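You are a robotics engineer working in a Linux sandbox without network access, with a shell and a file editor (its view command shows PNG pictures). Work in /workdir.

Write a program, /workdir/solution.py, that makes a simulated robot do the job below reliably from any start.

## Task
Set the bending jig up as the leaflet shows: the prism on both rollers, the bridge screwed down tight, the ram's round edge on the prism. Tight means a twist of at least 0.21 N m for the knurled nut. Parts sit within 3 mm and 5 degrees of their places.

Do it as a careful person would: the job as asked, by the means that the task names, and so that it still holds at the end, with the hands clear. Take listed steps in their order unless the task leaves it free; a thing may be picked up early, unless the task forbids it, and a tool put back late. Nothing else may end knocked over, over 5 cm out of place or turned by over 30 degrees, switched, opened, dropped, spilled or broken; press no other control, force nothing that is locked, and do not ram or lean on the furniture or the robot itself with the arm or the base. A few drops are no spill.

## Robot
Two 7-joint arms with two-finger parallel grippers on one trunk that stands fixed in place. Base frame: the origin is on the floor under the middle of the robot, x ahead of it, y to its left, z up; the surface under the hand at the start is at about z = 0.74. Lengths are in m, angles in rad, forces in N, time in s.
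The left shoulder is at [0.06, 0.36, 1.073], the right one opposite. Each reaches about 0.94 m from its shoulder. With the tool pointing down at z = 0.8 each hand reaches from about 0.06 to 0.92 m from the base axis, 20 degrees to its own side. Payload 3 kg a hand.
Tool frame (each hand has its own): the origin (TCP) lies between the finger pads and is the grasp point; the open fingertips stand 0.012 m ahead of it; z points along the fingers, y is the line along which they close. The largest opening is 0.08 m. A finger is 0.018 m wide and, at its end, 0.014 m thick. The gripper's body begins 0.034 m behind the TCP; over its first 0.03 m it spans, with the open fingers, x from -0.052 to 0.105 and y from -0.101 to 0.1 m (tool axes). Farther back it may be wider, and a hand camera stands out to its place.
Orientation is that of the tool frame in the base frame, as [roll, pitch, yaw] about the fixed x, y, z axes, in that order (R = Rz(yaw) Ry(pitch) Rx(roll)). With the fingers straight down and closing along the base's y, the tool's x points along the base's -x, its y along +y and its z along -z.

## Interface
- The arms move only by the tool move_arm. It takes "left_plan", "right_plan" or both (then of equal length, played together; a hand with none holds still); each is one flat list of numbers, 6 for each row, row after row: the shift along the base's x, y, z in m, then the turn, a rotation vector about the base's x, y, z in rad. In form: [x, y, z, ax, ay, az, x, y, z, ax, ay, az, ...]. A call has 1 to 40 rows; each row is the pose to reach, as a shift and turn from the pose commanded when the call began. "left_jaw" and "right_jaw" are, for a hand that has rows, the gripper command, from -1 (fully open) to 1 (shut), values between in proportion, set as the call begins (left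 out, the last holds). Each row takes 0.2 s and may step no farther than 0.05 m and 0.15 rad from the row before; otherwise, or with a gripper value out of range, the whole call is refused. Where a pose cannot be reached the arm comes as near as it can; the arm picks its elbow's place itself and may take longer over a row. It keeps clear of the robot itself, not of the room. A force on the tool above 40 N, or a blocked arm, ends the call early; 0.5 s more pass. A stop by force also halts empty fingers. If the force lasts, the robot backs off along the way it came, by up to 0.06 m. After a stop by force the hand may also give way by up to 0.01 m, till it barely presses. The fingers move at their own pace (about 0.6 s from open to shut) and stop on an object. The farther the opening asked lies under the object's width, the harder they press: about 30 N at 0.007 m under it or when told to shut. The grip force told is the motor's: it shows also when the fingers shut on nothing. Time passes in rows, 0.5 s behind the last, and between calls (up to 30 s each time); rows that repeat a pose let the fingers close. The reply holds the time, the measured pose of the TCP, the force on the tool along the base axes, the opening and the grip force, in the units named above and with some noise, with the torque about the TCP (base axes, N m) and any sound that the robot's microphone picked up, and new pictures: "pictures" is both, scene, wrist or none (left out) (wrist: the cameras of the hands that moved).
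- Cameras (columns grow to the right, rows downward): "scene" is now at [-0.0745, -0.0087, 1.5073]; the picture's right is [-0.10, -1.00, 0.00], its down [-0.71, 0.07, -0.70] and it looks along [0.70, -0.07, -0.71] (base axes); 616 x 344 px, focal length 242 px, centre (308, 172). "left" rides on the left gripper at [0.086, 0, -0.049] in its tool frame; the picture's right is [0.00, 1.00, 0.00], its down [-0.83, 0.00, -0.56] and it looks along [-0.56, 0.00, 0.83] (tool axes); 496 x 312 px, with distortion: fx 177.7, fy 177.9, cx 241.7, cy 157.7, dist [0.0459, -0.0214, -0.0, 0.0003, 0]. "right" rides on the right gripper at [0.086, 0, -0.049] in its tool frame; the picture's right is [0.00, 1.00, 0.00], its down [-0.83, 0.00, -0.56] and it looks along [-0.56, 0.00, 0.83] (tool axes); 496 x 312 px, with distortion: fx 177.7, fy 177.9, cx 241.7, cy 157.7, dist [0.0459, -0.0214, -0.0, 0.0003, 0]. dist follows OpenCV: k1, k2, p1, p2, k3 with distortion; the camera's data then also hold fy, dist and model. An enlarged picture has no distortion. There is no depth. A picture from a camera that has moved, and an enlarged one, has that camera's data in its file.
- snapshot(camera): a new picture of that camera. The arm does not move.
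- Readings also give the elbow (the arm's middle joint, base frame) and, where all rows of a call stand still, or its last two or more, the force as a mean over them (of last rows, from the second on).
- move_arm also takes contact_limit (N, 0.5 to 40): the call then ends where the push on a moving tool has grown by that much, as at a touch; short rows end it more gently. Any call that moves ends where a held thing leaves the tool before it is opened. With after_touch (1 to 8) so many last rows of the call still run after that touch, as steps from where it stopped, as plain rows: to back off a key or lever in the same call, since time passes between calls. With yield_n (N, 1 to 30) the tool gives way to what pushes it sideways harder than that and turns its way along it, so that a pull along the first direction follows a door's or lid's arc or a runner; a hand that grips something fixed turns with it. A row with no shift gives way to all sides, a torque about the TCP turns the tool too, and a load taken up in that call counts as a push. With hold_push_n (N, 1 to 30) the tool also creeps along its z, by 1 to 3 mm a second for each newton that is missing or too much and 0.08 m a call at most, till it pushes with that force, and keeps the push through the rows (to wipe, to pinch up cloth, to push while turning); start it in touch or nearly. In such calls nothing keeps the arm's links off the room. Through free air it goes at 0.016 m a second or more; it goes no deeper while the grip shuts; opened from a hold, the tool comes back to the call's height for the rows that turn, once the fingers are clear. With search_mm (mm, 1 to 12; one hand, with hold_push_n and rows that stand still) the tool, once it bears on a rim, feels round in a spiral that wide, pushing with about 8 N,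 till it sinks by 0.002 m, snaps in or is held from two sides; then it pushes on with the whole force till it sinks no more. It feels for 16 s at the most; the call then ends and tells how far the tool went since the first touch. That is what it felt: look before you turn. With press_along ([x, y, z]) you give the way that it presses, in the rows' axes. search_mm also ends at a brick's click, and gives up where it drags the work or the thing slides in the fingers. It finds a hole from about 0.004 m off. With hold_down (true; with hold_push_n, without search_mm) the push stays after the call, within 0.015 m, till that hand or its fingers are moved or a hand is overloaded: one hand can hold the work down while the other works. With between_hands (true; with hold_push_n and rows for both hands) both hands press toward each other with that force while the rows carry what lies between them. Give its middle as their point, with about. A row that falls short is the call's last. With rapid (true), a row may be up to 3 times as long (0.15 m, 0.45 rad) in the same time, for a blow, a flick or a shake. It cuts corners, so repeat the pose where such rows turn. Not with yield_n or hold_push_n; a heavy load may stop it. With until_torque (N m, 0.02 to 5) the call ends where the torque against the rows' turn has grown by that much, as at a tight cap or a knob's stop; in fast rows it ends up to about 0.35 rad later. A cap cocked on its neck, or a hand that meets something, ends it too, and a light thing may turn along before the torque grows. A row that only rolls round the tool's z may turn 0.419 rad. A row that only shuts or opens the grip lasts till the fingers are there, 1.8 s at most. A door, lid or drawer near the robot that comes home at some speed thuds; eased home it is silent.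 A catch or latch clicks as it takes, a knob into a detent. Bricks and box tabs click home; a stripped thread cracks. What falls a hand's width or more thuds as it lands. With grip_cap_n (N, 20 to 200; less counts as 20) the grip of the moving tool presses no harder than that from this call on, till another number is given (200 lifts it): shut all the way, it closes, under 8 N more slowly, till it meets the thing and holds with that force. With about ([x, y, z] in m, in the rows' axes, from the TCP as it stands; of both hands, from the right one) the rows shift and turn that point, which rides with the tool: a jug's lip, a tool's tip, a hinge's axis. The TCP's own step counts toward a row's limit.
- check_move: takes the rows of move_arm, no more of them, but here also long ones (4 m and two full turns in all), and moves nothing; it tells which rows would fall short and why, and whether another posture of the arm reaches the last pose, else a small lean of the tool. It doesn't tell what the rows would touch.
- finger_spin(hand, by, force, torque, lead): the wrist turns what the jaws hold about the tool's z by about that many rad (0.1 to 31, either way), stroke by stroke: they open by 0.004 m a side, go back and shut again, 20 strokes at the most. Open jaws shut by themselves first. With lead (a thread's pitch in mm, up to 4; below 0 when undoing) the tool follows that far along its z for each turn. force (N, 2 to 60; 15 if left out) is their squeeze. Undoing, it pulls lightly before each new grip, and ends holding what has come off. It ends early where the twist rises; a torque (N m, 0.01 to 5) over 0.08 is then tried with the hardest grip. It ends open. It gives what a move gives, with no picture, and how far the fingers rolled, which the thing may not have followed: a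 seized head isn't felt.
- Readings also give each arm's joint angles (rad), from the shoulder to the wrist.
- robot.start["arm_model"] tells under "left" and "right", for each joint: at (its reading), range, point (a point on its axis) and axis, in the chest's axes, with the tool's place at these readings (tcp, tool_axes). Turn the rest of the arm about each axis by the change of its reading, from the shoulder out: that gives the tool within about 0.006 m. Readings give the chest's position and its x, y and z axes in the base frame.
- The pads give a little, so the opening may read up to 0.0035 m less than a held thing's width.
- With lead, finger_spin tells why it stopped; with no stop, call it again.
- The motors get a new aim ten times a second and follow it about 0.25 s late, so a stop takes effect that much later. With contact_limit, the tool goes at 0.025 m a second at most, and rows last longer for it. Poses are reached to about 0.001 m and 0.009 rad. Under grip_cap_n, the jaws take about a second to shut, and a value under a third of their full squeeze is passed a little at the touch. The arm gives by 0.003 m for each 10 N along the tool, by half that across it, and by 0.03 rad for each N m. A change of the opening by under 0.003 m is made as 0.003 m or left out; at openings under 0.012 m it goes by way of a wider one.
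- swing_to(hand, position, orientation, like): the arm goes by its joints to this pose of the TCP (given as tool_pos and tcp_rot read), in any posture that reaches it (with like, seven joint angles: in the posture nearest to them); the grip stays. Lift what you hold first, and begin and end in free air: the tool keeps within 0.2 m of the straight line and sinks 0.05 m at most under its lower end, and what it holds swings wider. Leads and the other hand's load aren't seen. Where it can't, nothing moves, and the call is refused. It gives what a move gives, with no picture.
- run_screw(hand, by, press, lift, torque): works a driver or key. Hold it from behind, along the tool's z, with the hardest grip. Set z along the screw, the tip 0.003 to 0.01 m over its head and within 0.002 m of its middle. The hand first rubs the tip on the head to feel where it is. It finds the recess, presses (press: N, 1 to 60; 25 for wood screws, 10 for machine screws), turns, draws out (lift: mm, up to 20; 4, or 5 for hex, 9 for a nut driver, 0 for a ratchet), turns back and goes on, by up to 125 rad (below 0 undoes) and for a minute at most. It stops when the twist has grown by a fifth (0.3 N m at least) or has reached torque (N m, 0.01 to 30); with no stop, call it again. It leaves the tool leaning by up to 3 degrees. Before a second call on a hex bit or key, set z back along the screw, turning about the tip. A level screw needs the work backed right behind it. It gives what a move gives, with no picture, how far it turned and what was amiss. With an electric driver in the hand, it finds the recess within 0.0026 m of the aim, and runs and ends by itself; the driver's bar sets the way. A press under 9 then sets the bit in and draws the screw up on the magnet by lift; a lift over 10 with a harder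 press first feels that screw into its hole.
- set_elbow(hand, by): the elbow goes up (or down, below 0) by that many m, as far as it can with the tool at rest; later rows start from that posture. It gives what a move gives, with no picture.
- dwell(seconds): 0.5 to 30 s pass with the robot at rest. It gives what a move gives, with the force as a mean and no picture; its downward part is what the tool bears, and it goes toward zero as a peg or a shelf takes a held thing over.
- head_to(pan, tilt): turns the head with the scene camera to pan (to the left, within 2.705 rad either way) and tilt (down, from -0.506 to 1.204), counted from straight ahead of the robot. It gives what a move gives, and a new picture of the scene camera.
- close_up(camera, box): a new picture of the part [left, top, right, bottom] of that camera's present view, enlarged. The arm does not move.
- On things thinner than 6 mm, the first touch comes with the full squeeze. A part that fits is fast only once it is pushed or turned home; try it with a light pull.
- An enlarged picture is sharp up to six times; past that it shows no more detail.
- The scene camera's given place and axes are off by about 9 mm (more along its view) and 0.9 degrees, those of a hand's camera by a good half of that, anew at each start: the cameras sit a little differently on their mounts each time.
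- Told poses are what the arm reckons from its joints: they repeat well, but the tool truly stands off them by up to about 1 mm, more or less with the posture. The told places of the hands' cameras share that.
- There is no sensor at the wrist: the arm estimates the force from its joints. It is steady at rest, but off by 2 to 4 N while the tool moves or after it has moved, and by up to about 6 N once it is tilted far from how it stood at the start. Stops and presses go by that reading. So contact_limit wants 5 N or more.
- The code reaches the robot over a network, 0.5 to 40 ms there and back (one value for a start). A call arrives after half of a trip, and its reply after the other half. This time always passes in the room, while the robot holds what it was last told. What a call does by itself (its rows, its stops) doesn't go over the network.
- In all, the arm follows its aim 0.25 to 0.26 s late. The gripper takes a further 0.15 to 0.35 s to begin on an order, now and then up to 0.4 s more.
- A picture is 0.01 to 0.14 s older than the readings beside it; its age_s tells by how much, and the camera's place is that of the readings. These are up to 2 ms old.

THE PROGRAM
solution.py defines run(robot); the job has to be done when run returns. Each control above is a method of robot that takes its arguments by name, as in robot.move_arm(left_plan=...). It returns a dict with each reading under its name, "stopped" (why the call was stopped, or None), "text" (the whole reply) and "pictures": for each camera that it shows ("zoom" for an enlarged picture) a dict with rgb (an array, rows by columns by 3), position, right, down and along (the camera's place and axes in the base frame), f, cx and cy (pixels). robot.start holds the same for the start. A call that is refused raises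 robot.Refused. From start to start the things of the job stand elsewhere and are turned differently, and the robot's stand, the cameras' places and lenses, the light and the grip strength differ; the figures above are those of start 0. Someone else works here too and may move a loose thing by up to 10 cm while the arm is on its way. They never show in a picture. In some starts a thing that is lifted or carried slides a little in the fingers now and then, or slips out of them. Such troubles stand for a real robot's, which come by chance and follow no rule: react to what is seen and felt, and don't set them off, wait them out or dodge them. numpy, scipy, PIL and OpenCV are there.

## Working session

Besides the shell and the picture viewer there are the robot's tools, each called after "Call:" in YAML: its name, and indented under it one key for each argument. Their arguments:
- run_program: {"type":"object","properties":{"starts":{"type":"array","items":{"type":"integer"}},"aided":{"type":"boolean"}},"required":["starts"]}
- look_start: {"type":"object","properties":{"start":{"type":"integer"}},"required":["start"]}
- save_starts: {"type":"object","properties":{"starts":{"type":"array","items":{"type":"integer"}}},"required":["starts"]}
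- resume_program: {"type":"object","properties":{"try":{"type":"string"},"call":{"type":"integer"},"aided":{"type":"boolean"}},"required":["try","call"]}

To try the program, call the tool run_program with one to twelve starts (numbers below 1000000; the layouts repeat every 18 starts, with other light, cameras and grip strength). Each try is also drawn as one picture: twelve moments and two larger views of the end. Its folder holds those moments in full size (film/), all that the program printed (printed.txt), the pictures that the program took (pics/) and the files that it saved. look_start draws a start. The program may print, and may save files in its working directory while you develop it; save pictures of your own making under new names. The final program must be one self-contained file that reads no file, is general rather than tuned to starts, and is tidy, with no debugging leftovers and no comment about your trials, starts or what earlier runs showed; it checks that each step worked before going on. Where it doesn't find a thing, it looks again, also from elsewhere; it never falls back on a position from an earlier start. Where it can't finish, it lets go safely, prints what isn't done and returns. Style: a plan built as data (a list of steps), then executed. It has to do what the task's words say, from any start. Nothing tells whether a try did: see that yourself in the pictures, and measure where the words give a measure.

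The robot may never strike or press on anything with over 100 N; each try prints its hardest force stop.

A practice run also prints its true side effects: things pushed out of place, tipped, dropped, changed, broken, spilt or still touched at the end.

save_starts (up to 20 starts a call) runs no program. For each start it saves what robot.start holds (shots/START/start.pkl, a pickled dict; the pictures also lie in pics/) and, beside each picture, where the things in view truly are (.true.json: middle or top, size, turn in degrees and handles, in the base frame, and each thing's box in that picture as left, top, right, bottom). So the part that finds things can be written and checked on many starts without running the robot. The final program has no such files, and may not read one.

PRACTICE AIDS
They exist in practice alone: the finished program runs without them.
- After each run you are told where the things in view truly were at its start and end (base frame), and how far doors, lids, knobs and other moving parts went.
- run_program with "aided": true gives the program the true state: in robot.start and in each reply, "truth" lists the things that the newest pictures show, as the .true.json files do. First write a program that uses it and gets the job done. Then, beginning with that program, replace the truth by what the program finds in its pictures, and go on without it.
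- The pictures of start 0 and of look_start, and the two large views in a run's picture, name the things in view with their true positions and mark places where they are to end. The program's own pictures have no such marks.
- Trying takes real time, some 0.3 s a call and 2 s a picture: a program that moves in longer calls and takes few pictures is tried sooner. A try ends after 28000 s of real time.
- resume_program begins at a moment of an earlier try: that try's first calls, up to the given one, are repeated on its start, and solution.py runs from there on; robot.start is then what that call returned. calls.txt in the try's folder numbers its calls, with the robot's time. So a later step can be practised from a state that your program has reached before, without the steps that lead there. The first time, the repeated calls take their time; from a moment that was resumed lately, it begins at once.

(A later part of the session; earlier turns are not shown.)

```bash
cd /workdir; cat src/g_*.py
```

```text
# ---------------------------------------------------------------- doing the job

TOUCH = 8.0
NUT_OPENING, NUT_TORQUE, NOTCH = 0.038, 0.25, 0.135


class Stance(NamedTuple):
    """How a hand stands round a nut."""
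    arm: Arm
    seat: np.ndarray
    yaw: float
    pitch: float

    @property
    def pose(self):
        centre = apply(self.arm.room.jig.pose @ self.seat, 0.0115 * Z)
        return tool_pose(centre, self.yaw, -self.pitch * Y) @ shift(z=-HANDLING["nut"].back)

    def sweep(self, q, way):
        """This stance and the ones after it, a notch apart, as far as the arm can turn the hand one way."""
        arm, stances, hand = self.arm, [self], hand_parts(NUT_OPENING)
        for angle in way * np.arange(NOTCH, 5.0, NOTCH):
            stance = self._replace(yaw=self.yaw + angle)
            pose = stance.pose
            last, q = q, arm.room.follow(arm.chain, q, [pose])
            if q is None or arm.chain.span(pose) > LONGEST or arm.room.clearance(pose, hand, most=0.002) < 0.001:
                break
            if arm.chain.slack(q)[6] < min(0.3, arm.chain.slack(last)[6]):
                break
            stances.append(stance)
        return stances


def choose_stance(arms, seat):
    """The arm, and the turn and pitch of its hand, for long strokes on a nut."""
    options = []
    for arm, pitch in itertools.product(arms, deg([0, 5, 10, 15, 20])):
        stances = [Stance(arm, seat, yaw, pitch) for yaw in deg(np.arange(-180, 180, 30))]
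        costs = awkwardness(arm, np.array([stance.pose for stance in stances]))
        for k in np.argsort(costs)[:min(3, np.isfinite(costs).sum())]:
            q = arrives(arm, arm.q, arm.pose, stances[k].pose, 0.035, hand_parts(NUT_OPENING))
            if q is not None:
                notches = sum(len(stances[k].sweep(q, way)) - 1 for way in (-1, 1))
                parked = apart(arm.pose, arm.rest)[0] < 0.02
                options += [(costs[k] + 400 / notches + 10 * parked, stances[k])] if notches > 5 else []
                break
    if not options:
        raise Trouble("no hand has room to turn the nut")
    return min(options, key=lambda option: option[0])[1]


def swing(stances, quick, **options):
    """Turns a hand from the first stance through the others; tells whether it got there without meeting the torque."""
    arm, stride = stances[0].arm, 3 if quick and not stances[0].pitch else 1
    free = arm.move([stance.pose for stance in stances[:0:-stride][::-1] or stances], **options)
    if not free and "torque" not in (arm.stop or ""):
        raise Trouble(f"the {arm.hand} hand is hindered round the nut ({arm.stop})")
    return free


class Job(Lookout):
    def goals(self, kind, seat):
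        return self.room.jig.pose @ shift(z=HANDLING[kind].release) @ seat @ HANDLING[kind].alike

    def put(self, kind, seat):
        """Takes a part from where it lies and puts it on its seat in the jig."""
        arm = self.fetch(kind, seat)
        self.insert(arm, seat)
        part = self.let_go(arm, seat)
        fine, seen = self.inspect(arm, part)
        if not fine:
            self.room.swap(part, seen)
            raise Trouble(f"the {kind} doesn't sit right")

    def grip_for(self, parts, seat):
        kind = parts[0].kind
        return choose_grip(self.arms, parts, self.goals(kind, seat), HANDLING[kind].rise)

    def make_room(self, seats):
        """Moves out the parts that will be hard to take where they lie, once the jig is partly built."""
        room = self.room
        for n, (kind, seat) in enumerate(seats):
            for _ in range(10):
                things, gone = room.things, {earlier for earlier, _ in seats[:n]} - {kind}
                room.things = [t for t in things if t.kind not in gone] + [Seated(k, room.jig, s) for k, s in seats[:n]]
                awkward = [part for part in room.loose(kind) if not self.grip_for([part], seat)]
                room.things = things
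                if not awkward or not self.bring_out(awkward[0]):
                    break

    def bring_out(self, part):
        """Makes one move to get a part to lie where it's easier to take: a closer look, a lift or a push."""
        if not part.views and self.study(part):
            return True
        goals = free_poses(self.room, part)
        grip = choose_tipping(self.arms, part) if on_edge(part) else choose_grip(self.arms, [part], goals, 0.05, True)
        grip = grip or choose_slide(self.arms, part) or choose_shove(self.arms, part)
        if grip and self.hover(grip):
            if not grip.width:
                self.push(grip)
            elif self.take(grip):
                self.set_down(grip.arm, goals)
        return bool(grip)

    def fetch(self, kind, seat):
        """Takes a part in a grip that can put it on its seat; gives the arm that holds it."""
        for _ in range(14):
            parts = [part for part in self.room.loose(kind) if part.aloft] or self.room.loose(kind)
            if not parts:
                raise Trouble(f"no {kind} is in sight")
            grip = self.grip_for(parts, seat)
            if grip and self.hover(grip) and self.take(grip):
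                return grip.arm
            if not grip and not any(self.bring_out(part) for part in parts):
                break
        raise Trouble(f"the {kind} can't be taken where it lies")

    def hover(self, grip):
        """Goes over a part and looks; tells whether the grip still suits it."""
        self.use(grip.arm)
        grip.arm.travel(shift(z=HOVER) @ grip.grasp, grip.opening or 0.06)
        meant = grip.grasp
        self.locate(grip.arm, grip.part)
        distance, angle = apart(meant, grip.grasp)
        return distance < 0.006 and angle < deg(6) and open_above(grip)

    def take(self, grip):
        """Comes down on a part and lifts it, if it still lies there; tells whether it did."""
        arm, part = grip.arm, grip.part
        arm.go(shift(z=HOVER) @ grip.grasp)
        arm.go(grip.grasp, 0.005, contact_limit=TOUCH)
        meant, view = grip.grasp, arm.look(part.hull)
        there = self.measure(part, view, [part]) and apart(meant, grip.grasp)[0] < 0.004
        if not there or apart(view.tool, grip.grasp)[0] > 0.0045:
            arm.go(shift(z=HOVER) @ meant, 0.015)
            return False
        arm.go(raised(grip.grasp, view.tool[2, 3] + 0.001 * bool(arm.stop)), 0.002, view.tool, contact_limit=TOUCH)
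        arm.jaws(0)
        if not -0.0045 < arm.gap - grip.width < 0.003:
            arm.jaws(grip.opening)
            arm.go(shift(z=HOVER) @ meant, 0.015)
            return False
        self.room.things.remove(part)
        arm.load, arm.width = part.at(inv(grip.pose)), grip.width
        if not arm.go(shift(z=HOVER) @ meant, 0.01):
            raise Trouble(f"the {part.kind} didn't come up ({arm.stop})")
        self.measure_load(arm, arm.look(apply(arm.pose, arm.load.hull)))
        return True

    def push(self, grip):
        """Moves a part with shut fingers, by its top or from the side."""
        arm, part, way = grip.arm, grip.part, frame((grip.goal - grip.part.pose)[:3, 3])
        arm.go(shift(z=HOVER) @ grip.grasp)
        arm.jaws(0)
        if grip.bears:
            arm.go(shift(z=-0.008) @ grip.grasp, 0.004, contact_limit=TOUCH)
            if arm.stop and apart(arm.pose, grip.grasp)[0] < 0.008:
                arm.go(shift(*way[:2, 3]) @ arm.wanted, 0.005, hold_push_n=12, press_along=[0, 0, -1])
        elif arm.go(grip.grasp, 0.004, contact_limit=TOUCH):
            arm.go(way @ grip.grasp, 0.004, contact_limit=TOUCH)
        arm.go(shift(z=HOVER) @ frame(arm.pose[:3, 3], grip.grasp[:3, :3]), 0.01)
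        arm.jaws(0.06)
        part.pose, part.views = shift(*(arm.pose - grip.grasp)[:2, 3]) @ part.pose, []
        self.locate(arm, part)

    def carry(self, arm, goals, rise):
        """Brings the load over the best of the goals; gives that goal's number."""
        for _, k in placings(arm, arm.load, arm.width, goals, least=-0.002):
            end = goals[k] @ inv(arm.load.pose)
            if arrives(arm, arm.q, arm.pose, end, rise, hand_parts(arm.gap, arm.load)) is not None:
                arm.travel(shift(z=rise) @ end)
                return k
        raise Trouble(f"the {arm.load.kind} can't be put down the way it lies in the hand")

    def aim(self, arm, seat):
        """Sets the load just over its seat, by the camera; gives the tool's pose for the seat."""
        handling = HANDLING[arm.load.kind]
        k, whole = self.carry(arm, self.goals(arm.load.kind, seat), handling.rise), arm.look()
        for n in range(6):
            goal = self.goals(arm.load.kind, seat)[k]
            view = arm.look(np.vstack([apply(arm.pose, arm.load.hull), arm.load.at(goal).hull]))
            self.measure_load(arm, view)
            self.measure_jig(arm, [view, whole])
            end = self.goals(arm.load.kind, seat)[k] @ inv(arm.load.pose)
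            over = shift(z=handling.entry - handling.release) @ end
            distance, angle = apart(view.tool, over)
            if angle > deg(8) or np.linalg.norm((view.tool - over)[:2, 3]) > 0.008:
                arm.go(shift(z=0.02) @ arm.pose, 0.01)
                k, whole = self.carry(arm, self.goals(arm.load.kind, seat), handling.rise), arm.look()
                continue
            if not arm.go(over, 0.004, view.tool, contact_limit=TOUCH):
                arm.go(shift(z=0.012) @ arm.pose)
            elif distance < 0.0008 + 0.0002 * n and angle < deg(1 + 0.1 * n):
                return end
        raise Trouble(f"the {arm.load.kind} doesn't come to rest over its seat")

    def insert(self, arm, seat):
        """Lowers the load till it bears on its seat."""
        handling = HANDLING[arm.load.kind]
        for offset in ((0, 0), (1, 0), (-1, 0), (0, 1), (0, -1)):
            end = self.aim(arm, seat)
            over = shift(*0.001 * np.array(offset)) @ arm.wanted
            arm.go(over)
            arm.go(shift(z=handling.release - handling.entry - handling.press) @ over, 0.002, contact_limit=TOUCH)
            if not arm.holds:
                raise Trouble(f"the {arm.load.kind} left the hand")
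            if arm.pose[2, 3] - end[2, 3] < 0.003:
                return
            arm.go(shift(z=0.012) @ over, 0.005)
        raise Trouble(f"the {arm.load.kind} doesn't go in")

    def let_go(self, arm, seat=None):
        """Opens the hand and lifts it clear; gives the part, which is known to lie there now."""
        part, arm.load = arm.load.at(arm.pose @ arm.load.pose), None
        if seat is not None:
            part = Seated(part.kind, self.room.jig, shift(z=HANDLING[part.kind].rest) @ seat)
        self.room.things.append(part)
        arm.move([arm.pose], arm.width + 0.008)
        arm.jaws(arm.width + 0.008)
        if not arm.go(shift(z=0.05) @ arm.wanted, 0.005, contact_limit=15):
            raise Trouble(f"the {arm.hand} hand didn't come clear of the {part.kind}")
        return part

    def set_down(self, arm, goals):
        """Lays the load on the table, in one of some poses."""
        goal = goals[self.carry(arm, goals, 0.05)]
        arm.go(shift(z=-0.055) @ arm.wanted, 0.004, contact_limit=TOUCH)
        self.let_go(arm).pose = goal

    def tighten(self, kind, seat):
        """Screws a nut down till it is seen on the bridge, and stroke after stroke meets the full torque at once."""
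        nut, stance = self.room.seated(kind)[-1], choose_stance(self.arms, seat)
        arm, turned, stops = stance.arm, 0.0, 0
        self.use(arm)
        arm.travel(shift(z=0.035) @ stance.pose, NUT_OPENING)
        self.measure_jig(arm, [arm.look(), arm.look(nut.hull)])
        arm.go(shift(z=0.035) @ stance.pose)
        if not arm.go(stance.pose, 0.005, contact_limit=TOUCH):
            raise Trouble("the hand didn't come down round the nut")
        while stops < 3:
            if turned > 75:
                raise Trouble("the nut doesn't come down tight")
            back = stance.sweep(arm.q, 1)
            swing(back, True)
            self.follow_nut(arm, nut)
            down = nut.seat[2, 3] - seat[2, 3] < 0.0015
            stance, met = self.stroke(back[-1], not stops)
            turned += back[-1].yaw - stance.yaw
            stops = 0 if met is None else stops + 1 if down and met < 0.8 else 1
        arm.go(shift(z=0.04) @ stance.pose, 0.005, contact_limit=15)
        nut.seat = seat
        if not self.inspect(arm, nut)[0]:
            raise Trouble("the nut isn't down on the bridge")

    def stroke(self, stance, quick):
        """Takes the nut, turns it and lets go; gives the stance then, and after what angle it met the torque, if so."""
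        arm, stances, met = stance.arm, stance.sweep(stance.arm.q, -1), None
        arm.move([stance.pose])
        arm.jaws(0)
        if len(stances) < 3 or abs(arm.gap - 0.027) > 0.004:
            raise Trouble("the nut isn't between the pads")
        if not swing(stances, quick, until_torque=NUT_TORQUE):
            k = int(np.argmin([apart(arm.pose, later.pose)[1] for later in stances]))
            met, stances = k * NOTCH, stances[k:k + 10]
            swing(stances, False)  # on, with all the twist that the pads can give
        arm.move([stances[-1].pose], NUT_OPENING)
        arm.jaws(NUT_OPENING)
        return stances[-1], met

    def clear_away(self):
        """Empties the hands and takes them off the table."""
        for arm in self.arms:
            if arm.load and arm.holds:
                arm.go(shift(z=0.03) @ arm.pose, 0.005, contact_limit=20)
                with contextlib.suppress(Trouble):
                    self.set_down(arm, free_poses(self.room, arm.load.at(arm.pose @ arm.load.pose)))
            if arm.load and arm.holds:
                self.set_down(arm, as_held(arm))
            arm.load = None
            if arm.gap < 0.03:
                arm.jaws(arm.gap + 0.01)
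            if arm.pose[2, 3] < LEVEL + 0.2:
                arm.go(raised(arm.pose, LEVEL + 0.2), 0.01, contact_limit=15)
        self.use(None)

    def recover(self):
        """Clears the table of the hands, and finds the loose things anew."""
        self.clear_away()
        if all(arm.jig is not None for arm in self.arms):
            self.check_jig()
            self.survey(list(COUNTS)[2:])

    def attempt(self, step):
        """Does a step, and after a mishap looks round and does it anew; tells whether it came off."""
        for again in range(8):
            try:
                if again:
                    self.recover()
                step.action(self, *step.details)
                return True
            except Exception as trouble:
                print(f"{step.name}: {trouble}")
        return False


class Step(NamedTuple):
    name: str
    action: object
    details: tuple = ()
    needed: bool = True


SEATS = {
    "right roller": ("roller", shift(SPAN_X, 0, ROLLER_Z)),
    "left roller": ("roller", shift(-SPAN_X, 0, ROLLER_Z)),
    "prism": ("prism", shift(z=PRISM_Z)),
    "bridge": ("bridge", shift(z=BRIDGE_Z)),
    "far nut": ("nut", shift(0, POST_Y, NUT_Z)),
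    "near nut": ("nut", shift(0, -POST_Y, NUT_Z)),
    "ram": ("ram", shift(z=RAM_Z)),
}
PLAN = [
    Step("find the things", Job.find_things),
    Step("bring the parts within reach", Job.make_room, (list(SEATS.values()),), needed=False),
    Step("lay the right roller in its saddle", Job.put, SEATS["right roller"]),
    Step("lay the left roller in its saddle", Job.put, SEATS["left roller"]),
    Step("lay the prism on the rollers", Job.put, SEATS["prism"]),
    Step("set the bridge on the posts", Job.put, SEATS["bridge"]),
    Step("set a nut on the far post", Job.put, SEATS["far nut"]),
    Step("screw the far nut tight", Job.tighten, SEATS["far nut"]),
    Step("set a nut on the near post", Job.put, SEATS["near nut"]),
    Step("screw the near nut tight", Job.tighten, SEATS["near nut"]),
    Step("stand the ram on the prism", Job.put, SEATS["ram"]),
    Step("take the hands clear", Job.clear_away),
]


def run(robot):
    job = Job(robot)
    for n, step in enumerate(PLAN):
        if not job.attempt(step) and step.needed:
            job.attempt(Step("let go and take the hands clear", Job.clear_away))
            print("Not done:", "; ".join(later.name for later in PLAN[n:]))
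            return
    print("The jig is set up.")
```

```bash
cd /workdir; cat src/e_*.py; cat build.sh dev.sh; cat tmp/hack3.py; cat tmp/odd.sh
```

```text
# ---------------------------------------------------------------- choosing grips

HOVER, LONGEST = 0.07, 0.712


class Grip(NamedTuple):
    arm: Arm
    part: Thing
    pose: np.ndarray  # of the tool, in the part's frame
    width: float
    opening: float = 0.0
    goal: np.ndarray = None  # the part's pose when it is let go
    bears: bool = False  # whether shut fingers press on the part's top

    @property
    def grasp(self):
        return self.part.pose @ self.pose


@lru_cache
def grip_poses(kind, rough):
    """Poses of the tool in a part's frame, with their costs and the part's widths; rough ones only serve to move it."""
    handling, poses, costs, widths = HANDLING[kind], [], [], []
    sits = list(itertools.product((0, -8, 8) if rough else (0,), (0, 0.002, 0.004)))
    backs = [turn(X, deg(roll)) @ shift(z=-handling.back - more) for roll, more in sits]
    for (point, axis, width), sign in itertools.product(handling.holds + handling.makeshifts * rough, (1, -1)):
        z = unit(np.cross(axis, Y)) if abs(axis @ Y) < 0.9 else -Z
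        approaches = frame(point, np.column_stack([np.cross(sign * axis, z), sign * axis, z])) @ spins(Y, 5)
        poses.append(products(approaches, backs))
        off_middle = 600 * np.linalg.norm(point - SHAPES[kind].middle)
        costs += [off_middle + abs(roll) + 3000 * more for roll, more in sits] * len(approaches)
        widths += [width] * len(poses[-1])
    return np.vstack(poses), np.array(costs), np.array(widths)


def pinches(grip):
    """Whether both pads come down far enough beside the part to take it."""
    x, y, z = apply(inv(grip.pose), grip.part.shape.skin).T
    y = y[(np.abs(x) < 0.0075) & (z < 0.0095) & (z > -0.0055)]
    return len(y) > 0 and min(y.max(), -y.min()) > 0.44 * grip.width


def awkwardness(arm, poses, steepest=53):
    """A cost for each of some poses of the tool: its lean in degrees, with more for a long reach or a far turn."""
    lean = np.degrees(np.arccos(np.clip(-poses[:, 2, 2], -1, 1)))
    span, way = arm.chain.span(poses), poses[:, :3, 3] - arm.chain.shoulder
    outward = (unit(way[:, :2]) * poses[:, :2, 0]).sum(axis=1)
    cost = lean * (1 if steepest < 60 else 0.2) + 400 * np.maximum(span - 0.67, 0) + 8 * (1 + outward)
    return np.where((lean < steepest) & (span < LONGEST), cost - 30 * arm.side * way[:, 1], np.inf)


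def placing_costs(arm, load, goals):
    """The ram is taken lying, and so is stood upright with the hand about level."""
    return awkwardness(arm, goals @ inv(load.pose), 112 if load.kind == "ram" and goals[0, 2, 2] > 0.99 else 53)


def placings(arm, load, width, goals, skip=(), least=0.001):
    """Each (cost, number) of a goal at which the hand has room to let go of its load, the cheapest first."""
    costs = placing_costs(arm, load, goals)
    for k in np.argsort(costs)[:16]:
        if np.isfinite(costs[k]):
            room = arm.room.clearance(goals[k] @ inv(load.pose), hand_parts(width + 0.008), skip, 0.004)
            if room > least:
                yield costs[k] + 3000 * (0.004 - room), k


def arrives(arm, q, start, end, rise, parts):
    """The joints with which the arm gets from a pose of the tool to over another and down to it, or None."""
    over = shift(z=rise) @ end
    for posture, pose in ((q, start), arm.chain.eased(q, start)):
        way = posture is not None and route(arm.room, arm.chain, posture, pose, over, parts)
        there = arm.room.follow(arm.chain, way[1], line(over, end, 0.02)) if way else None
        if there is not None:
            return there
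    return None


def open_above(grip):
    """Whether the open hand can come straight down on the part."""
    poses, hand = line(shift(z=HOVER) @ grip.grasp, grip.grasp, 0.012), hand_parts(grip.opening)
    return all(grip.arm.room.clearance(T, hand, most=0.002) > 0.0008 for T in poses)


def workable(grip, rise):
    """Whether the arm can come down on the part, and then bring it to its goal."""
    arm, over, hand = grip.arm, shift(z=HOVER) @ grip.grasp, hand_parts(grip.opening)
    q = arrives(arm, arm.q, arm.pose, grip.grasp, HOVER, hand) if open_above(grip) else None
    q = None if q is None else arm.chain.solve(q, over)
    if q is None:
        return False
    things, arm.room.things = arm.room.things, arm.room.besides(grip.part)
    q = arrives(arm, q, over, grip.goal @ grip.pose, rise, hand_parts(grip.width, grip.part.at(inv(grip.pose))))
    arm.room.things = things
    return q is not None


def choose_grip(arms, parts, goals, rise, rough=False):
    """The best way to take one of the parts and bring it to one of the goals, or None."""
    options, order = [], itertools.count()
    for arm, part in itertools.product(arms, parts):
        poses, costs, widths = grip_poses(part.kind, rough)
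        grasps = part.pose @ poses
        lowest = grasps[:, 2, 3] + 0.012 * grasps[:, 2, 2] - np.abs(grasps[:, 2, 0]) * 0.0088
        lowest -= np.abs(grasps[:, 2, 1]) * (widths / 2 + 0.019)
        lifts = np.maximum(LEVEL + 0.0014 - lowest, 0)
        grasps[:, 2, 3] += lifts
        poses = inv(part.pose) @ grasps
        astray = np.minimum(np.linalg.norm(grasps[:, :3, :3] - arm.pose[:3, :3], axis=(1, 2)), 1)
        hovering = np.linalg.norm(arm.pose[:3, 3] - part.middle) < 2 * HOVER
        costs = costs + awkwardness(arm, grasps) + 3000 * lifts + (20 * astray if hovering else 25)
        for k in np.flatnonzero(np.isfinite(costs) & (lifts < (0.009 if rough and part.kind == "nut" else 0.0005))):
            least = placing_costs(arm, part.at(inv(poses[k])), goals).min()
            if np.isfinite(least):
                options.append((costs[k] + least, next(order), costs[k], Grip(arm, part, poses[k], widths[k])))
    heapq.heapify(options)
    patience = 60
    while options and patience:
        _, _, cost, grip = heapq.heappop(options)
        if grip.goal is not None:
            if workable(grip, rise):
                return grip
            patience -= 1
        elif pinches(grip):
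            arm = grip.arm
            room, opening = max(((arm.room.clearance(grip.grasp, hand_parts(opening), most=0.004), opening)
                                 for opening in grip.width + np.array([0.02, 0.01])), key=lambda o: o[0] + 0.1 * o[1])
            cost += 3000 * (0.004 - room) + 500 * (grip.width + 0.02 - opening)
            ends = placings(arm, grip.part.at(inv(grip.pose)), grip.width, goals, [grip.part])
            for more, k in itertools.islice(ends, 2 * int(room > 0.0012)):
                heapq.heappush(options, (cost + more, next(order), cost, grip._replace(opening=opening, goal=goals[k])))
    return None


def free_spot(room, part):
    """A point of the table that is free and near at hand."""
    low, high = np.maximum(room.area[0] + 0.1, (0.42, -0.34)), np.minimum(room.area[1] - 0.1, (0.64, 0.34))
    spots = corners(np.arange(low[0], high[0], 0.02), np.arange(low[1], high[1], 0.02), (LEVEL,))
    space = np.min([thing.distance(spots + 0.01 * Z) for thing in room.besides(part)], axis=0)
    return spots[np.argmax(np.minimum(space, 0.13) - 0.1 * np.linalg.norm(spots - part.middle, axis=1))]


def free_poses(room, part):
    """Poses of a part on a free spot; an overturned nut is given a quarter turn."""
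    yaws, lie = np.arange(0, 360, 15), LIES[part.kind][0].pose
    if part.kind == "ram":
        yaws = np.arange(90, 271, 15)
    elif part.kind == "nut" and part.pose[2, 2] < 0.9:
        lie = lying("nut", 103 if part.pose[2, 2] < -0.5 else 18)  # so far over that it falls the rest of the way
    lies = frame(free_spot(room, part)) @ np.array([turn(Z, deg(yaw)) for yaw in yaws]) @ lie
    return products(lies, HANDLING[part.kind].alike if lie[2, 2] < 0.99 or part.kind == "roller" else [np.eye(4)])


def as_held(arm):
    """Poses of a hand's load on a free spot, however it lies, for which the fingers point straight down."""
    depth = max(apply(arm.load.pose, arm.load.shape.vertices)[:, 2].max(), 0.0135)
    spot = free_spot(arm.room, arm.load.at(arm.pose @ arm.load.pose))
    return frame(spot + depth * Z) @ spins(Z, 15) @ DOWN @ arm.load.pose


def slides(arms, part):
    """Shifts along the table that bring a part, past all else, nearer and into the open; the best first."""
    room, options = arms[0].room, []

    def cramp(point):
        reach = min(np.linalg.norm((point - arm.chain.shoulder)[:2]) for arm in arms)
        tall = [thing.kind in ("jig", "leaflet") for thing in room.besides(part)]
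        space = np.array([thing.distance(point[None])[0] for thing in room.besides(part)])
        return 2 * max(reach - 0.76, 0) + np.maximum(np.where(tall, 0.11, 0.06) - space, 0).sum()

    for angle in deg(np.arange(0, 360, 15)):
        for length in np.arange(0.01, 0.2, 0.01):
            way = length * rot(angle * Z)[:, 0]
            if room.clearance(frame(way + 0.007 * Z), [part], [part], 0.006) < min(0.005, length / 8):
                break
            gain = cramp(part.middle) - cramp(part.middle + way) - 0.15 * length
            options += [(gain, way)] if gain > 0.005 and length > 0.025 else []
    return [way for _, way in sorted(options, key=lambda option: -option[0])]


def choose_push(arms, part, points, ways):
    """A way to set the lowest edge of the shut fingers on one of the points and move it one of the ways, or None."""
    room, hand, options, starts = arms[0].room, hand_parts(0), [], []
    for point in points:
        poses = np.array([tool_pose(point, yaw, pitch * Y) @ shift(0.0088 * np.sign(pitch), 0, -0.012)
                          for yaw in deg(np.arange(0, 360, 15)) for pitch in deg(np.arange(-40, 41, 5))])
        off_middle = 300 * np.linalg.norm((point - part.middle)[:2])
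        options += [(cost + off_middle, arm, pose) for arm in arms for cost, pose in zip(awkwardness(arm, poses), poses)]
    for cost, arm, pose in sorted(options, key=lambda option: option[0]):
        grip = Grip(arm, part, inv(part.pose) @ pose, 0.0)
        if len(starts) > 8 or not ways or not np.isfinite(cost):
            break
        if room.clearance(pose, hand, [part], 0.004) > 0.003 and open_above(grip):
            q = arrives(arm, arm.q, arm.pose, pose, HOVER, hand)
            starts += [(grip, q)] * (q is not None)
    for way, (grip, q) in itertools.product(ways, starts):
        poses = line(grip.grasp, frame(way) @ grip.grasp, 0.015)
        if all(room.clearance(T, hand, [part], 0.004) > 0.003 for T in poses):
            if room.follow(grip.arm.chain, q, poses) is not None:
                return grip._replace(goal=frame(way) @ part.pose)
    return None


def choose_slide(arms, part):
    """A way to bear on a part's top and draw it to a better place, or None."""
    skin = apply(part.pose, part.shape.skin)
    tops = [np.r_[point[:2], skin[np.linalg.norm((skin - point)[:, :2], axis=1) < 0.016, 2].max() + 0.002]
            for point in apply(part.pose, HANDLING[part.kind].presses)]
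    grip = choose_push(arms, part, tops, slides(arms, part) if part.bottom < LEVEL + 0.003 else [])
    return grip and grip._replace(bears=True)


def choose_shove(arms, part):
    """A way to push a roller along the channel between the board's ribs till its end stands out, or None."""
    for board in arms[0].room.loose("board"):
        x, y, _ = apply(inv(board.pose), part.middle)
        inside = part.kind == "roller" and abs(x) < 0.062 and abs(y - CHANNEL_Y) < 0.019
        for side in sorted((-1, 1), key=lambda side: -side * x) * int(inside):
            start = apply(board.pose, (x - 0.05 * side, CHANNEL_Y, 0.0112))
            if grip := choose_push(arms, part, [start], [(0.075 * side - x) * board.pose[:3, 0]]):
                return grip
    return None


def choose_tipping(arms, part):
    """A way to push a part that stands on edge over, toward the side where it has more room, or None."""
    def cramp(way):
        return -min(thing.distance(apply(frame(0.03 * way), part.hull)).min() for thing in arms[0].room.besides(part))

    across, top = unit(part.pose[:3, :3] @ THIN[part.kind] * (1, 1, 0)), part.hull[:, 2].max()
    for way in sorted((across, -across), key=cramp):
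        start = np.r_[(part.middle - 0.03 * way)[:2], top - 0.011]
        if grip := choose_push(arms, part, [start], [0.05 * way + 0.009 * Z]):
            return grip
    return None
cd /workdir; cat src/[a-y]_*.py > solution.py; python3 -c "import solution"
cd /workdir; cat src/[a-y]_*.py tmp/logwrap.py tmp/trace.py $1 > solution.py; python3 -c "import solution"

import os
RNG=np.random.default_rng(int.from_bytes(os.urandom(4),'little')); ST=dict(left=None,count={})
_take=Job.take
def _take2(self,grip):
    key=len([t for t in self.room.things if t.seat is not None]); n=ST['count'].get(key,0)
    ST['key']=key; ST['left']=RNG.uniform(0.04,0.33) if n<2 and ST.get('real') else None
    return _take(self,grip)
Job.take=_take2
_fetch=Job.fetch
def _fetch2(self,*a): ST['real']=True; return _fetch(self,*a)
Job.fetch=_fetch2
_move=Arm.move
def _move2(self,poses,gap=None,**o):
    if self.load is None or ST['left'] is None: return _move(self,poses,gap,**o)
    steps=np.cumsum([apart(a,b)[0] for a,b in zip([self.wanted]+poses,poses)])
    if steps[-1]<ST['left']: ST['left']-=steps[-1]; return _move(self,poses,gap,**o)
    k=int(np.searchsorted(steps,ST['left'])); ST['left']=None
    if np.linalg.norm((poses[k][:3,3]-self.room.jig.place)[:2])<0.075 or 'contact_limit' in o: return _move(self,poses,gap,**o)
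    if k>1 and not _move(self,poses[:k-1],gap,**o): return False
    ST['count'][ST['key']]=ST['count'].get(ST['key'],0)+1
    _move(self,poses[max(k-1,0):k+3],self.width+0.02); _move(self,[self.wanted],0)
    _log('   [%d t=0] STOP hack: the held thing left the tool'%SPY[0].n); _p('move False HACK',self.load.kind,'at',_ds(poses[k]))
    self.stop='hack drop'; return False
Arm.move=_move2
PLAN[:]=[s for s in PLAN if 'screw' not in s.name]
def print(*a):
    _log(*a); t=' '.join(map(str,a))
    if 'hack drop' not in t and t!=ST.get('last'): _print(t[:110])
    ST['last']=t
# odd.sh RUNPREFIX : the irregular lines of traced runs
for d in /workdir/runs/$1*; do echo "#### $(basename $d) $(tail -1 $d/trace.txt | cut -c1-100) $(grep -E '^ *[0-9]+ +[0-9]+ ' $d/trace.txt | tail -1 | cut -c1-10)"; grep -nE "^[a-zA-Z]|(hover|take|inspect|measure) False|NONE|rough|relax|HEARD|move False \{\}|cpu|Error|contact_limit': (15|20)" $d/trace.txt | grep -v "jig is set up" | cut -c1-${2:-170}; done
```

```bash
cd /workdir; cat src/c_*.py
```

```text
# ---------------------------------------------------------------- finding things

TINTS = {"table": (0, 0, -0.1), "grey": (0.135, 0.075, -0.1), "dark": (0.115, 0.1, -0.7),
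         "wood": (0.31, -0.18, -0.35), "brass": (0.28, -0.42, -0.4), "blue": (-0.1, 0.29, -0.5)}
COLOURS = {"jig": {"dark"}, "leaflet": set(TINTS) - {"table"}, "board": {"wood"}, "holder": {"wood"},
           "prism": {"grey"}, "bridge": {"blue"}, "nut": {"brass"}, "ram": {"grey", "dark"},
           "roller": {"grey", "dark"}, "fingers": {"grey", "dark"}}
ON_TABLE, LOOSE = (0.005, 0.005, 0, 0, 0, 0.15), (0.003, 0.003, 0.003, 0.25, 0.25, 0.25)
WIDE, MIDDLING = (0.004, 0.003, 0.002, 0.001, 0.0007), (0.003, 0.0015, 0.0007)
LEVELS = 0, 0.0078, 0.0158  # over the table: the board's floor, and its ribs or the jig's plate
CLOSE = (0.0025, 0.0015, 0.001, 0.0005, 0.0003)


def lying(kind, tilt=0.0, axis=Y):
    """The pose of a thing that is tilted by some degrees, with its middle over the origin and its lowest point at zero."""
    shape, pose = SHAPES[kind], turn(axis, deg(tilt))
    return shift(*-apply(pose, shape.middle)[:2], -apply(pose, shape.vertices)[:, 2].min()) @ pose


class Lie(NamedTuple):
    """A way in which a thing rests."""
    pose: np.ndarray
    yaws: list  # the turns about the vertical that look different
    doubt: float = 0.0  # what speaks against it
    spread: tuple = ON_TABLE


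HALF_ROUND, ALL_ROUND = deg(np.arange(0, 180, 7.5)), deg(np.arange(0, 360, 7.5))
LIES = {kind: [Lie(lying(kind), HALF_ROUND)] for kind in SHAPES}
LIES["leaflet"] = [Lie(lying("leaflet"), deg(np.arange(45, 136, 3)))]
LIES["board"] = [Lie(lying("board"), ALL_ROUND)]
LIES["bridge"] += [Lie(lying("bridge", 90), HALF_ROUND, 0.05)]
LIES["ram"] = [Lie(lying("ram", 84.4), ALL_ROUND), Lie(lying("ram", 90, X), ALL_ROUND, 0.12)]
LIES["nut"] = [Lie(lying("nut"), [0.0]), Lie(lying("nut", 180), [0.0], 0.03), Lie(lying("nut", 90), ALL_ROUND[::2], 0.03)]
LIES["nut"] += [Lie(lying("nut", tilt), ALL_ROUND[::2], 0.08, LOOSE) for tilt in (25, 50, 155)]


def around(point, reach):
    return np.array([point[:2] - reach, point[:2] + reach])


class Chart:
    """A view's colours laid out on a level plane."""

    def __init__(self, view, z, area, step):
        self.eye, self.z, self.low, self.step = view.pose[:3, 3], z, area[0], step
        x, y = np.meshgrid(*(np.arange(a, b, step) for a, b in area.T))
        self.points = np.dstack([x, y, np.full_like(x, z)])
        pixels = view.project(self.points)
        self.seen = view.inside(pixels, 1)
        off = (view.tints(pixels)[:, :, None] - np.array(list(TINTS.values()))) / (0.05, 0.05, 0.22)
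        likely = np.exp(-0.5 * np.minimum((off ** 2).sum(axis=-1), 100))
        self.shares = dict(zip(TINTS, np.moveaxis(likely / likely.sum(axis=-1, keepdims=True), -1, 0) * self.seen))

    def cover(self, thing, floor, ceiling, low, size):
        """The cells that a thing covers as seen from the eye, counting what of it lies between two heights."""
        mask = np.zeros(size, np.float32)
        for tips in thing.shape.tips:
            p = apply(thing.pose, tips)
            if p[:, 2].max() > floor:
                drop = self.eye[2] - np.clip(p[:, 2:], floor, min(ceiling, self.eye[2] - 0.005))
                flat = self.eye[:2] + (p[:, :2] - self.eye[:2]) * (self.eye[2] - self.z) / drop
                cells = np.clip((flat - low) / self.step, -3e4, 3e4)
                cv2.fillConvexPoly(mask, cv2.convexHull(np.int32(cells * 16)), 1, shift=4)
        return mask

    def template(self, thing, low, size):
        """Weights that give one for the thing's colour all within its silhouette and none on the rim round it."""
        bottom = thing.hull[:, 2].min()
        floor = thing.middle[2] if thing.kind in ("ram", "roller") else bottom
        inside = self.cover(thing, floor, bottom + 0.042 if thing.kind in ("jig", "leaflet") else np.inf, low, size)
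        rim = cv2.dilate(inside, np.ones((9, 9))) - inside
        return inside / max(inside.sum(), 1) - rim / max(rim.sum(), 1)

    def evidence(self, kind, screens):
        """How surely each cell has the colour of a kind, and the same with the hidden cells left open."""
        share, hidden = sum(self.shares[colour] for colour in COLOURS[kind]), ~self.seen
        for screen in screens:
            hidden |= cv2.dilate(self.cover(screen, self.z, np.inf, self.low, share.shape), np.ones((3, 3))) > 0
            if COLOURS[kind] & (COLOURS[screen.kind] | ({"grey"} if screen.kind == "jig" else set())):
                margin = np.ones((2 * round(0.003 / self.step) + 1,) * 2)
                share = share * (cv2.dilate(self.cover(screen, 0, np.inf, self.low, share.shape), margin) == 0)
        return np.float32(share), np.float32(np.maximum(share, 0.4 * hidden))


def cell_size(thing):
    return np.clip(np.sqrt(np.sort(np.ptp(thing.shape.bounds, axis=0))[1:].prod()) / 24, 0.0012, 0.005)


def table_top(view):
    """The low and high corners of the table's top, within the arms' range."""
    chart = Chart(view, LEVEL, RANGE, 0.008)
    green = cv2.morphologyEx(np.uint8(chart.shares["table"] > 0.5), cv2.MORPH_OPEN, np.ones((7, 7)))
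    return np.percentile(chart.points[green > 0][:, :2], [2, 98], axis=0)


def matches(view, kind, lie, area, screens):
    """Poses of a thing on the table whose silhouette fits the view's colours."""
    thing = Thing(kind, SHAPES[kind], shift(z=LEVEL) @ lie.pose)
    span, step = np.ptp(thing.hull, axis=0), cell_size(thing)
    chart = Chart(view, min(thing.middle[2], LEVEL + 0.02), area, step)
    share, evidence = chart.evidence(kind, screens)
    half = int((0.55 * np.hypot(*span[:2]) + min(span[2], 0.04)) / step) + 5
    play, found = int(0.4 * span[:2].max() / step) + 2, []
    padded = cv2.copyMakeBorder(evidence, *[half + play] * 4, cv2.BORDER_CONSTANT, value=0.4)
    mass = cv2.GaussianBlur(share, (0, 0), 0.3 * np.sqrt(span[0] * span[1]) / step)
    for _ in range(8):
        _, peak, _, (i, j) = cv2.minMaxLoc(mass)
        if peak < 0.15:
            break
        cv2.circle(mass, (i, j), int(0.6 * span[:2].max() / step), 0, -1)
        seed, window, row = chart.points[j, i, :2], padded[j:, i:][:2 * (half + play) + 1, :2 * (half + play) + 1], []
        for yaw in lie.yaws:
            pose = shift(*seed) @ turn(Z, yaw) @ thing.pose
            template = chart.template(thing.at(pose), seed - half * step, (2 * half + 1,) * 2)
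            _, score, _, at = cv2.minMaxLoc(cv2.matchTemplate(window, template, cv2.TM_CCORR))
            row.append((score, thing.at(shift(*(np.array(at) - play) * step) @ pose)))
        peaks = [m for k, m in enumerate(row) if m[0] >= max(0.25, *(row[(k + d) % len(row)][0] for d in range(-2, 3)))]
        found += [match for _, match in sorted(peaks, key=lambda m: -m[0])[:4]]
    return found


def likeness(view, thing, others):
    """How well the colours in and round a thing's silhouette bear it out, up to one."""
    area = around(thing.middle, 0.6 * np.linalg.norm(np.ptp(thing.shape.bounds, axis=0)) + 0.03)
    chart = Chart(view, min(thing.middle[2], thing.hull[:, 2].min() + 0.02), area, cell_size(thing))
    evidence = chart.evidence(thing.kind, others + view.hand)[1]
    return float((chart.template(thing, chart.low, evidence.shape) * evidence).sum())


def settle(thing, eye, others):
    """A part moved along the line of sight to each level that could bear it, with what speaks against that."""
    stands, way, found = [other for other in others if other.kind in ("board", "jig")], eye - thing.middle, []
    if thing.kind not in HANDLING or not stands:
        return [(0.0, thing)]
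    for height in LEVELS:
        moved = thing.at(frame(way * (LEVEL + height - thing.bottom) / way[2]) @ thing.pose)
        skin = apply(moved.pose, thing.shape.skin)
        sole = skin[skin[:, 2] < moved.bottom + 0.0012]
        borne, sunk = (np.min([s.distance(sole + z * Z) for s in stands], axis=0) < 0 for z in (-0.002, 0.002))
        if (borne.any() or not height) and sunk.mean() < 0.7:
            found.append((0.08 * (sunk.mean() > 0.1), moved))
    return found


def refine(thing, views, others, spread, starts=1, about=None, widths=MIDDLING, marks=(), least=0.2):
    """Fits a thing, and marks that go with it, to the views from some starts within the spread; gives the supports."""
    pairs = [(view, mark, others + view.hand) for view in views for mark in (thing, *marks)]
    freedom = Freedom(thing, spread, frame(thing.middle) if about is None else about)
    return best_fit(pairs, freedom, starts, widths, least)


def search(view, kind, others, area, guesses=()):
    """The things of a kind that a view shows in an area, each with a merit up to two, the likeliest first."""
    found, tries = [], [(guess.at(guess.pose), -0.06 * bool(guess.views), ON_TABLE) for guess in guesses]
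    for lie in LIES[kind]:
        for thing in matches(view, kind, lie, area, others + view.hand):
            tries += [(moved, lie.doubt + doubt, lie.spread) for doubt, moved in settle(thing, view.pose[:3, 3], others)]
    for thing, doubt, spread in tries:
        support = refine(thing, [view], others, spread, 3)[0]
        found.append((support + likeness(view, thing, others) - doubt, thing))
    found.sort(key=lambda m: -m[0])
    size = np.ptp(SHAPES[kind].bounds, axis=0).max()
    return [(merit, t) for k, (merit, t) in enumerate(found)
            if all(np.linalg.norm(t.middle - u.middle) > 0.6 * size for _, u in found[:k])]


def calibrate(views, jig, others):
    """Finds how a camera sits; a hand's goes by its pads, and also tells where the jig stands. Gives the supports."""
    mount, pads, sightings = views[0].mount, [(view, part, ()) for view in views for part in view.hand[:1]], []
    freedoms = [Freedom(mount, (0.009, 0.009, 0.02, 0.02, 0.02, 0.02))]
    if pads:
        best_fit(pads, Freedom(mount, (0.008, 0.008, 0.014, 0, 0, 0.01)), 30, WIDE)
        freedoms = [Freedom(mount, (0.0006, 0.0006, 0.0006, 0.012, 0.012, 0.012), inv(CAMERA)),
                    Freedom(jig, (0.02, 0.02, 0, 0, 0, 0.05))]
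    for view in views:
        for _, seen in search(view, "jig", others, around(jig.place, 0.17))[:1]:
            seen.pose = aligned("jig", seen.pose, jig.pose)
            if refine(seen, [view], others, (0.006, 0.006, 0.012, 0.015, 0.015, 0.08), 8, widths=WIDE)[0] > 0.55:
                sightings.append((view, view.project(seen.hull) / view.focal))
    if not sightings:
        return [0.0]

    def misses(value):
        for freedom, part in zip(freedoms, np.split(value, [6])):
            freedom.set(part)
        return np.concatenate([value] + [(v.project(jig.hull) / v.focal - p).ravel() / 0.001 for v, p in sightings])

    misses(least_squares(misses, np.concatenate([f.value for f in freedoms]), loss="soft_l1").x)
    edges = fit([(view, jig, others + view.hand) for view in views] + 4 * pads, freedoms, CLOSE)
    return supports(edges[:len(views)])
```

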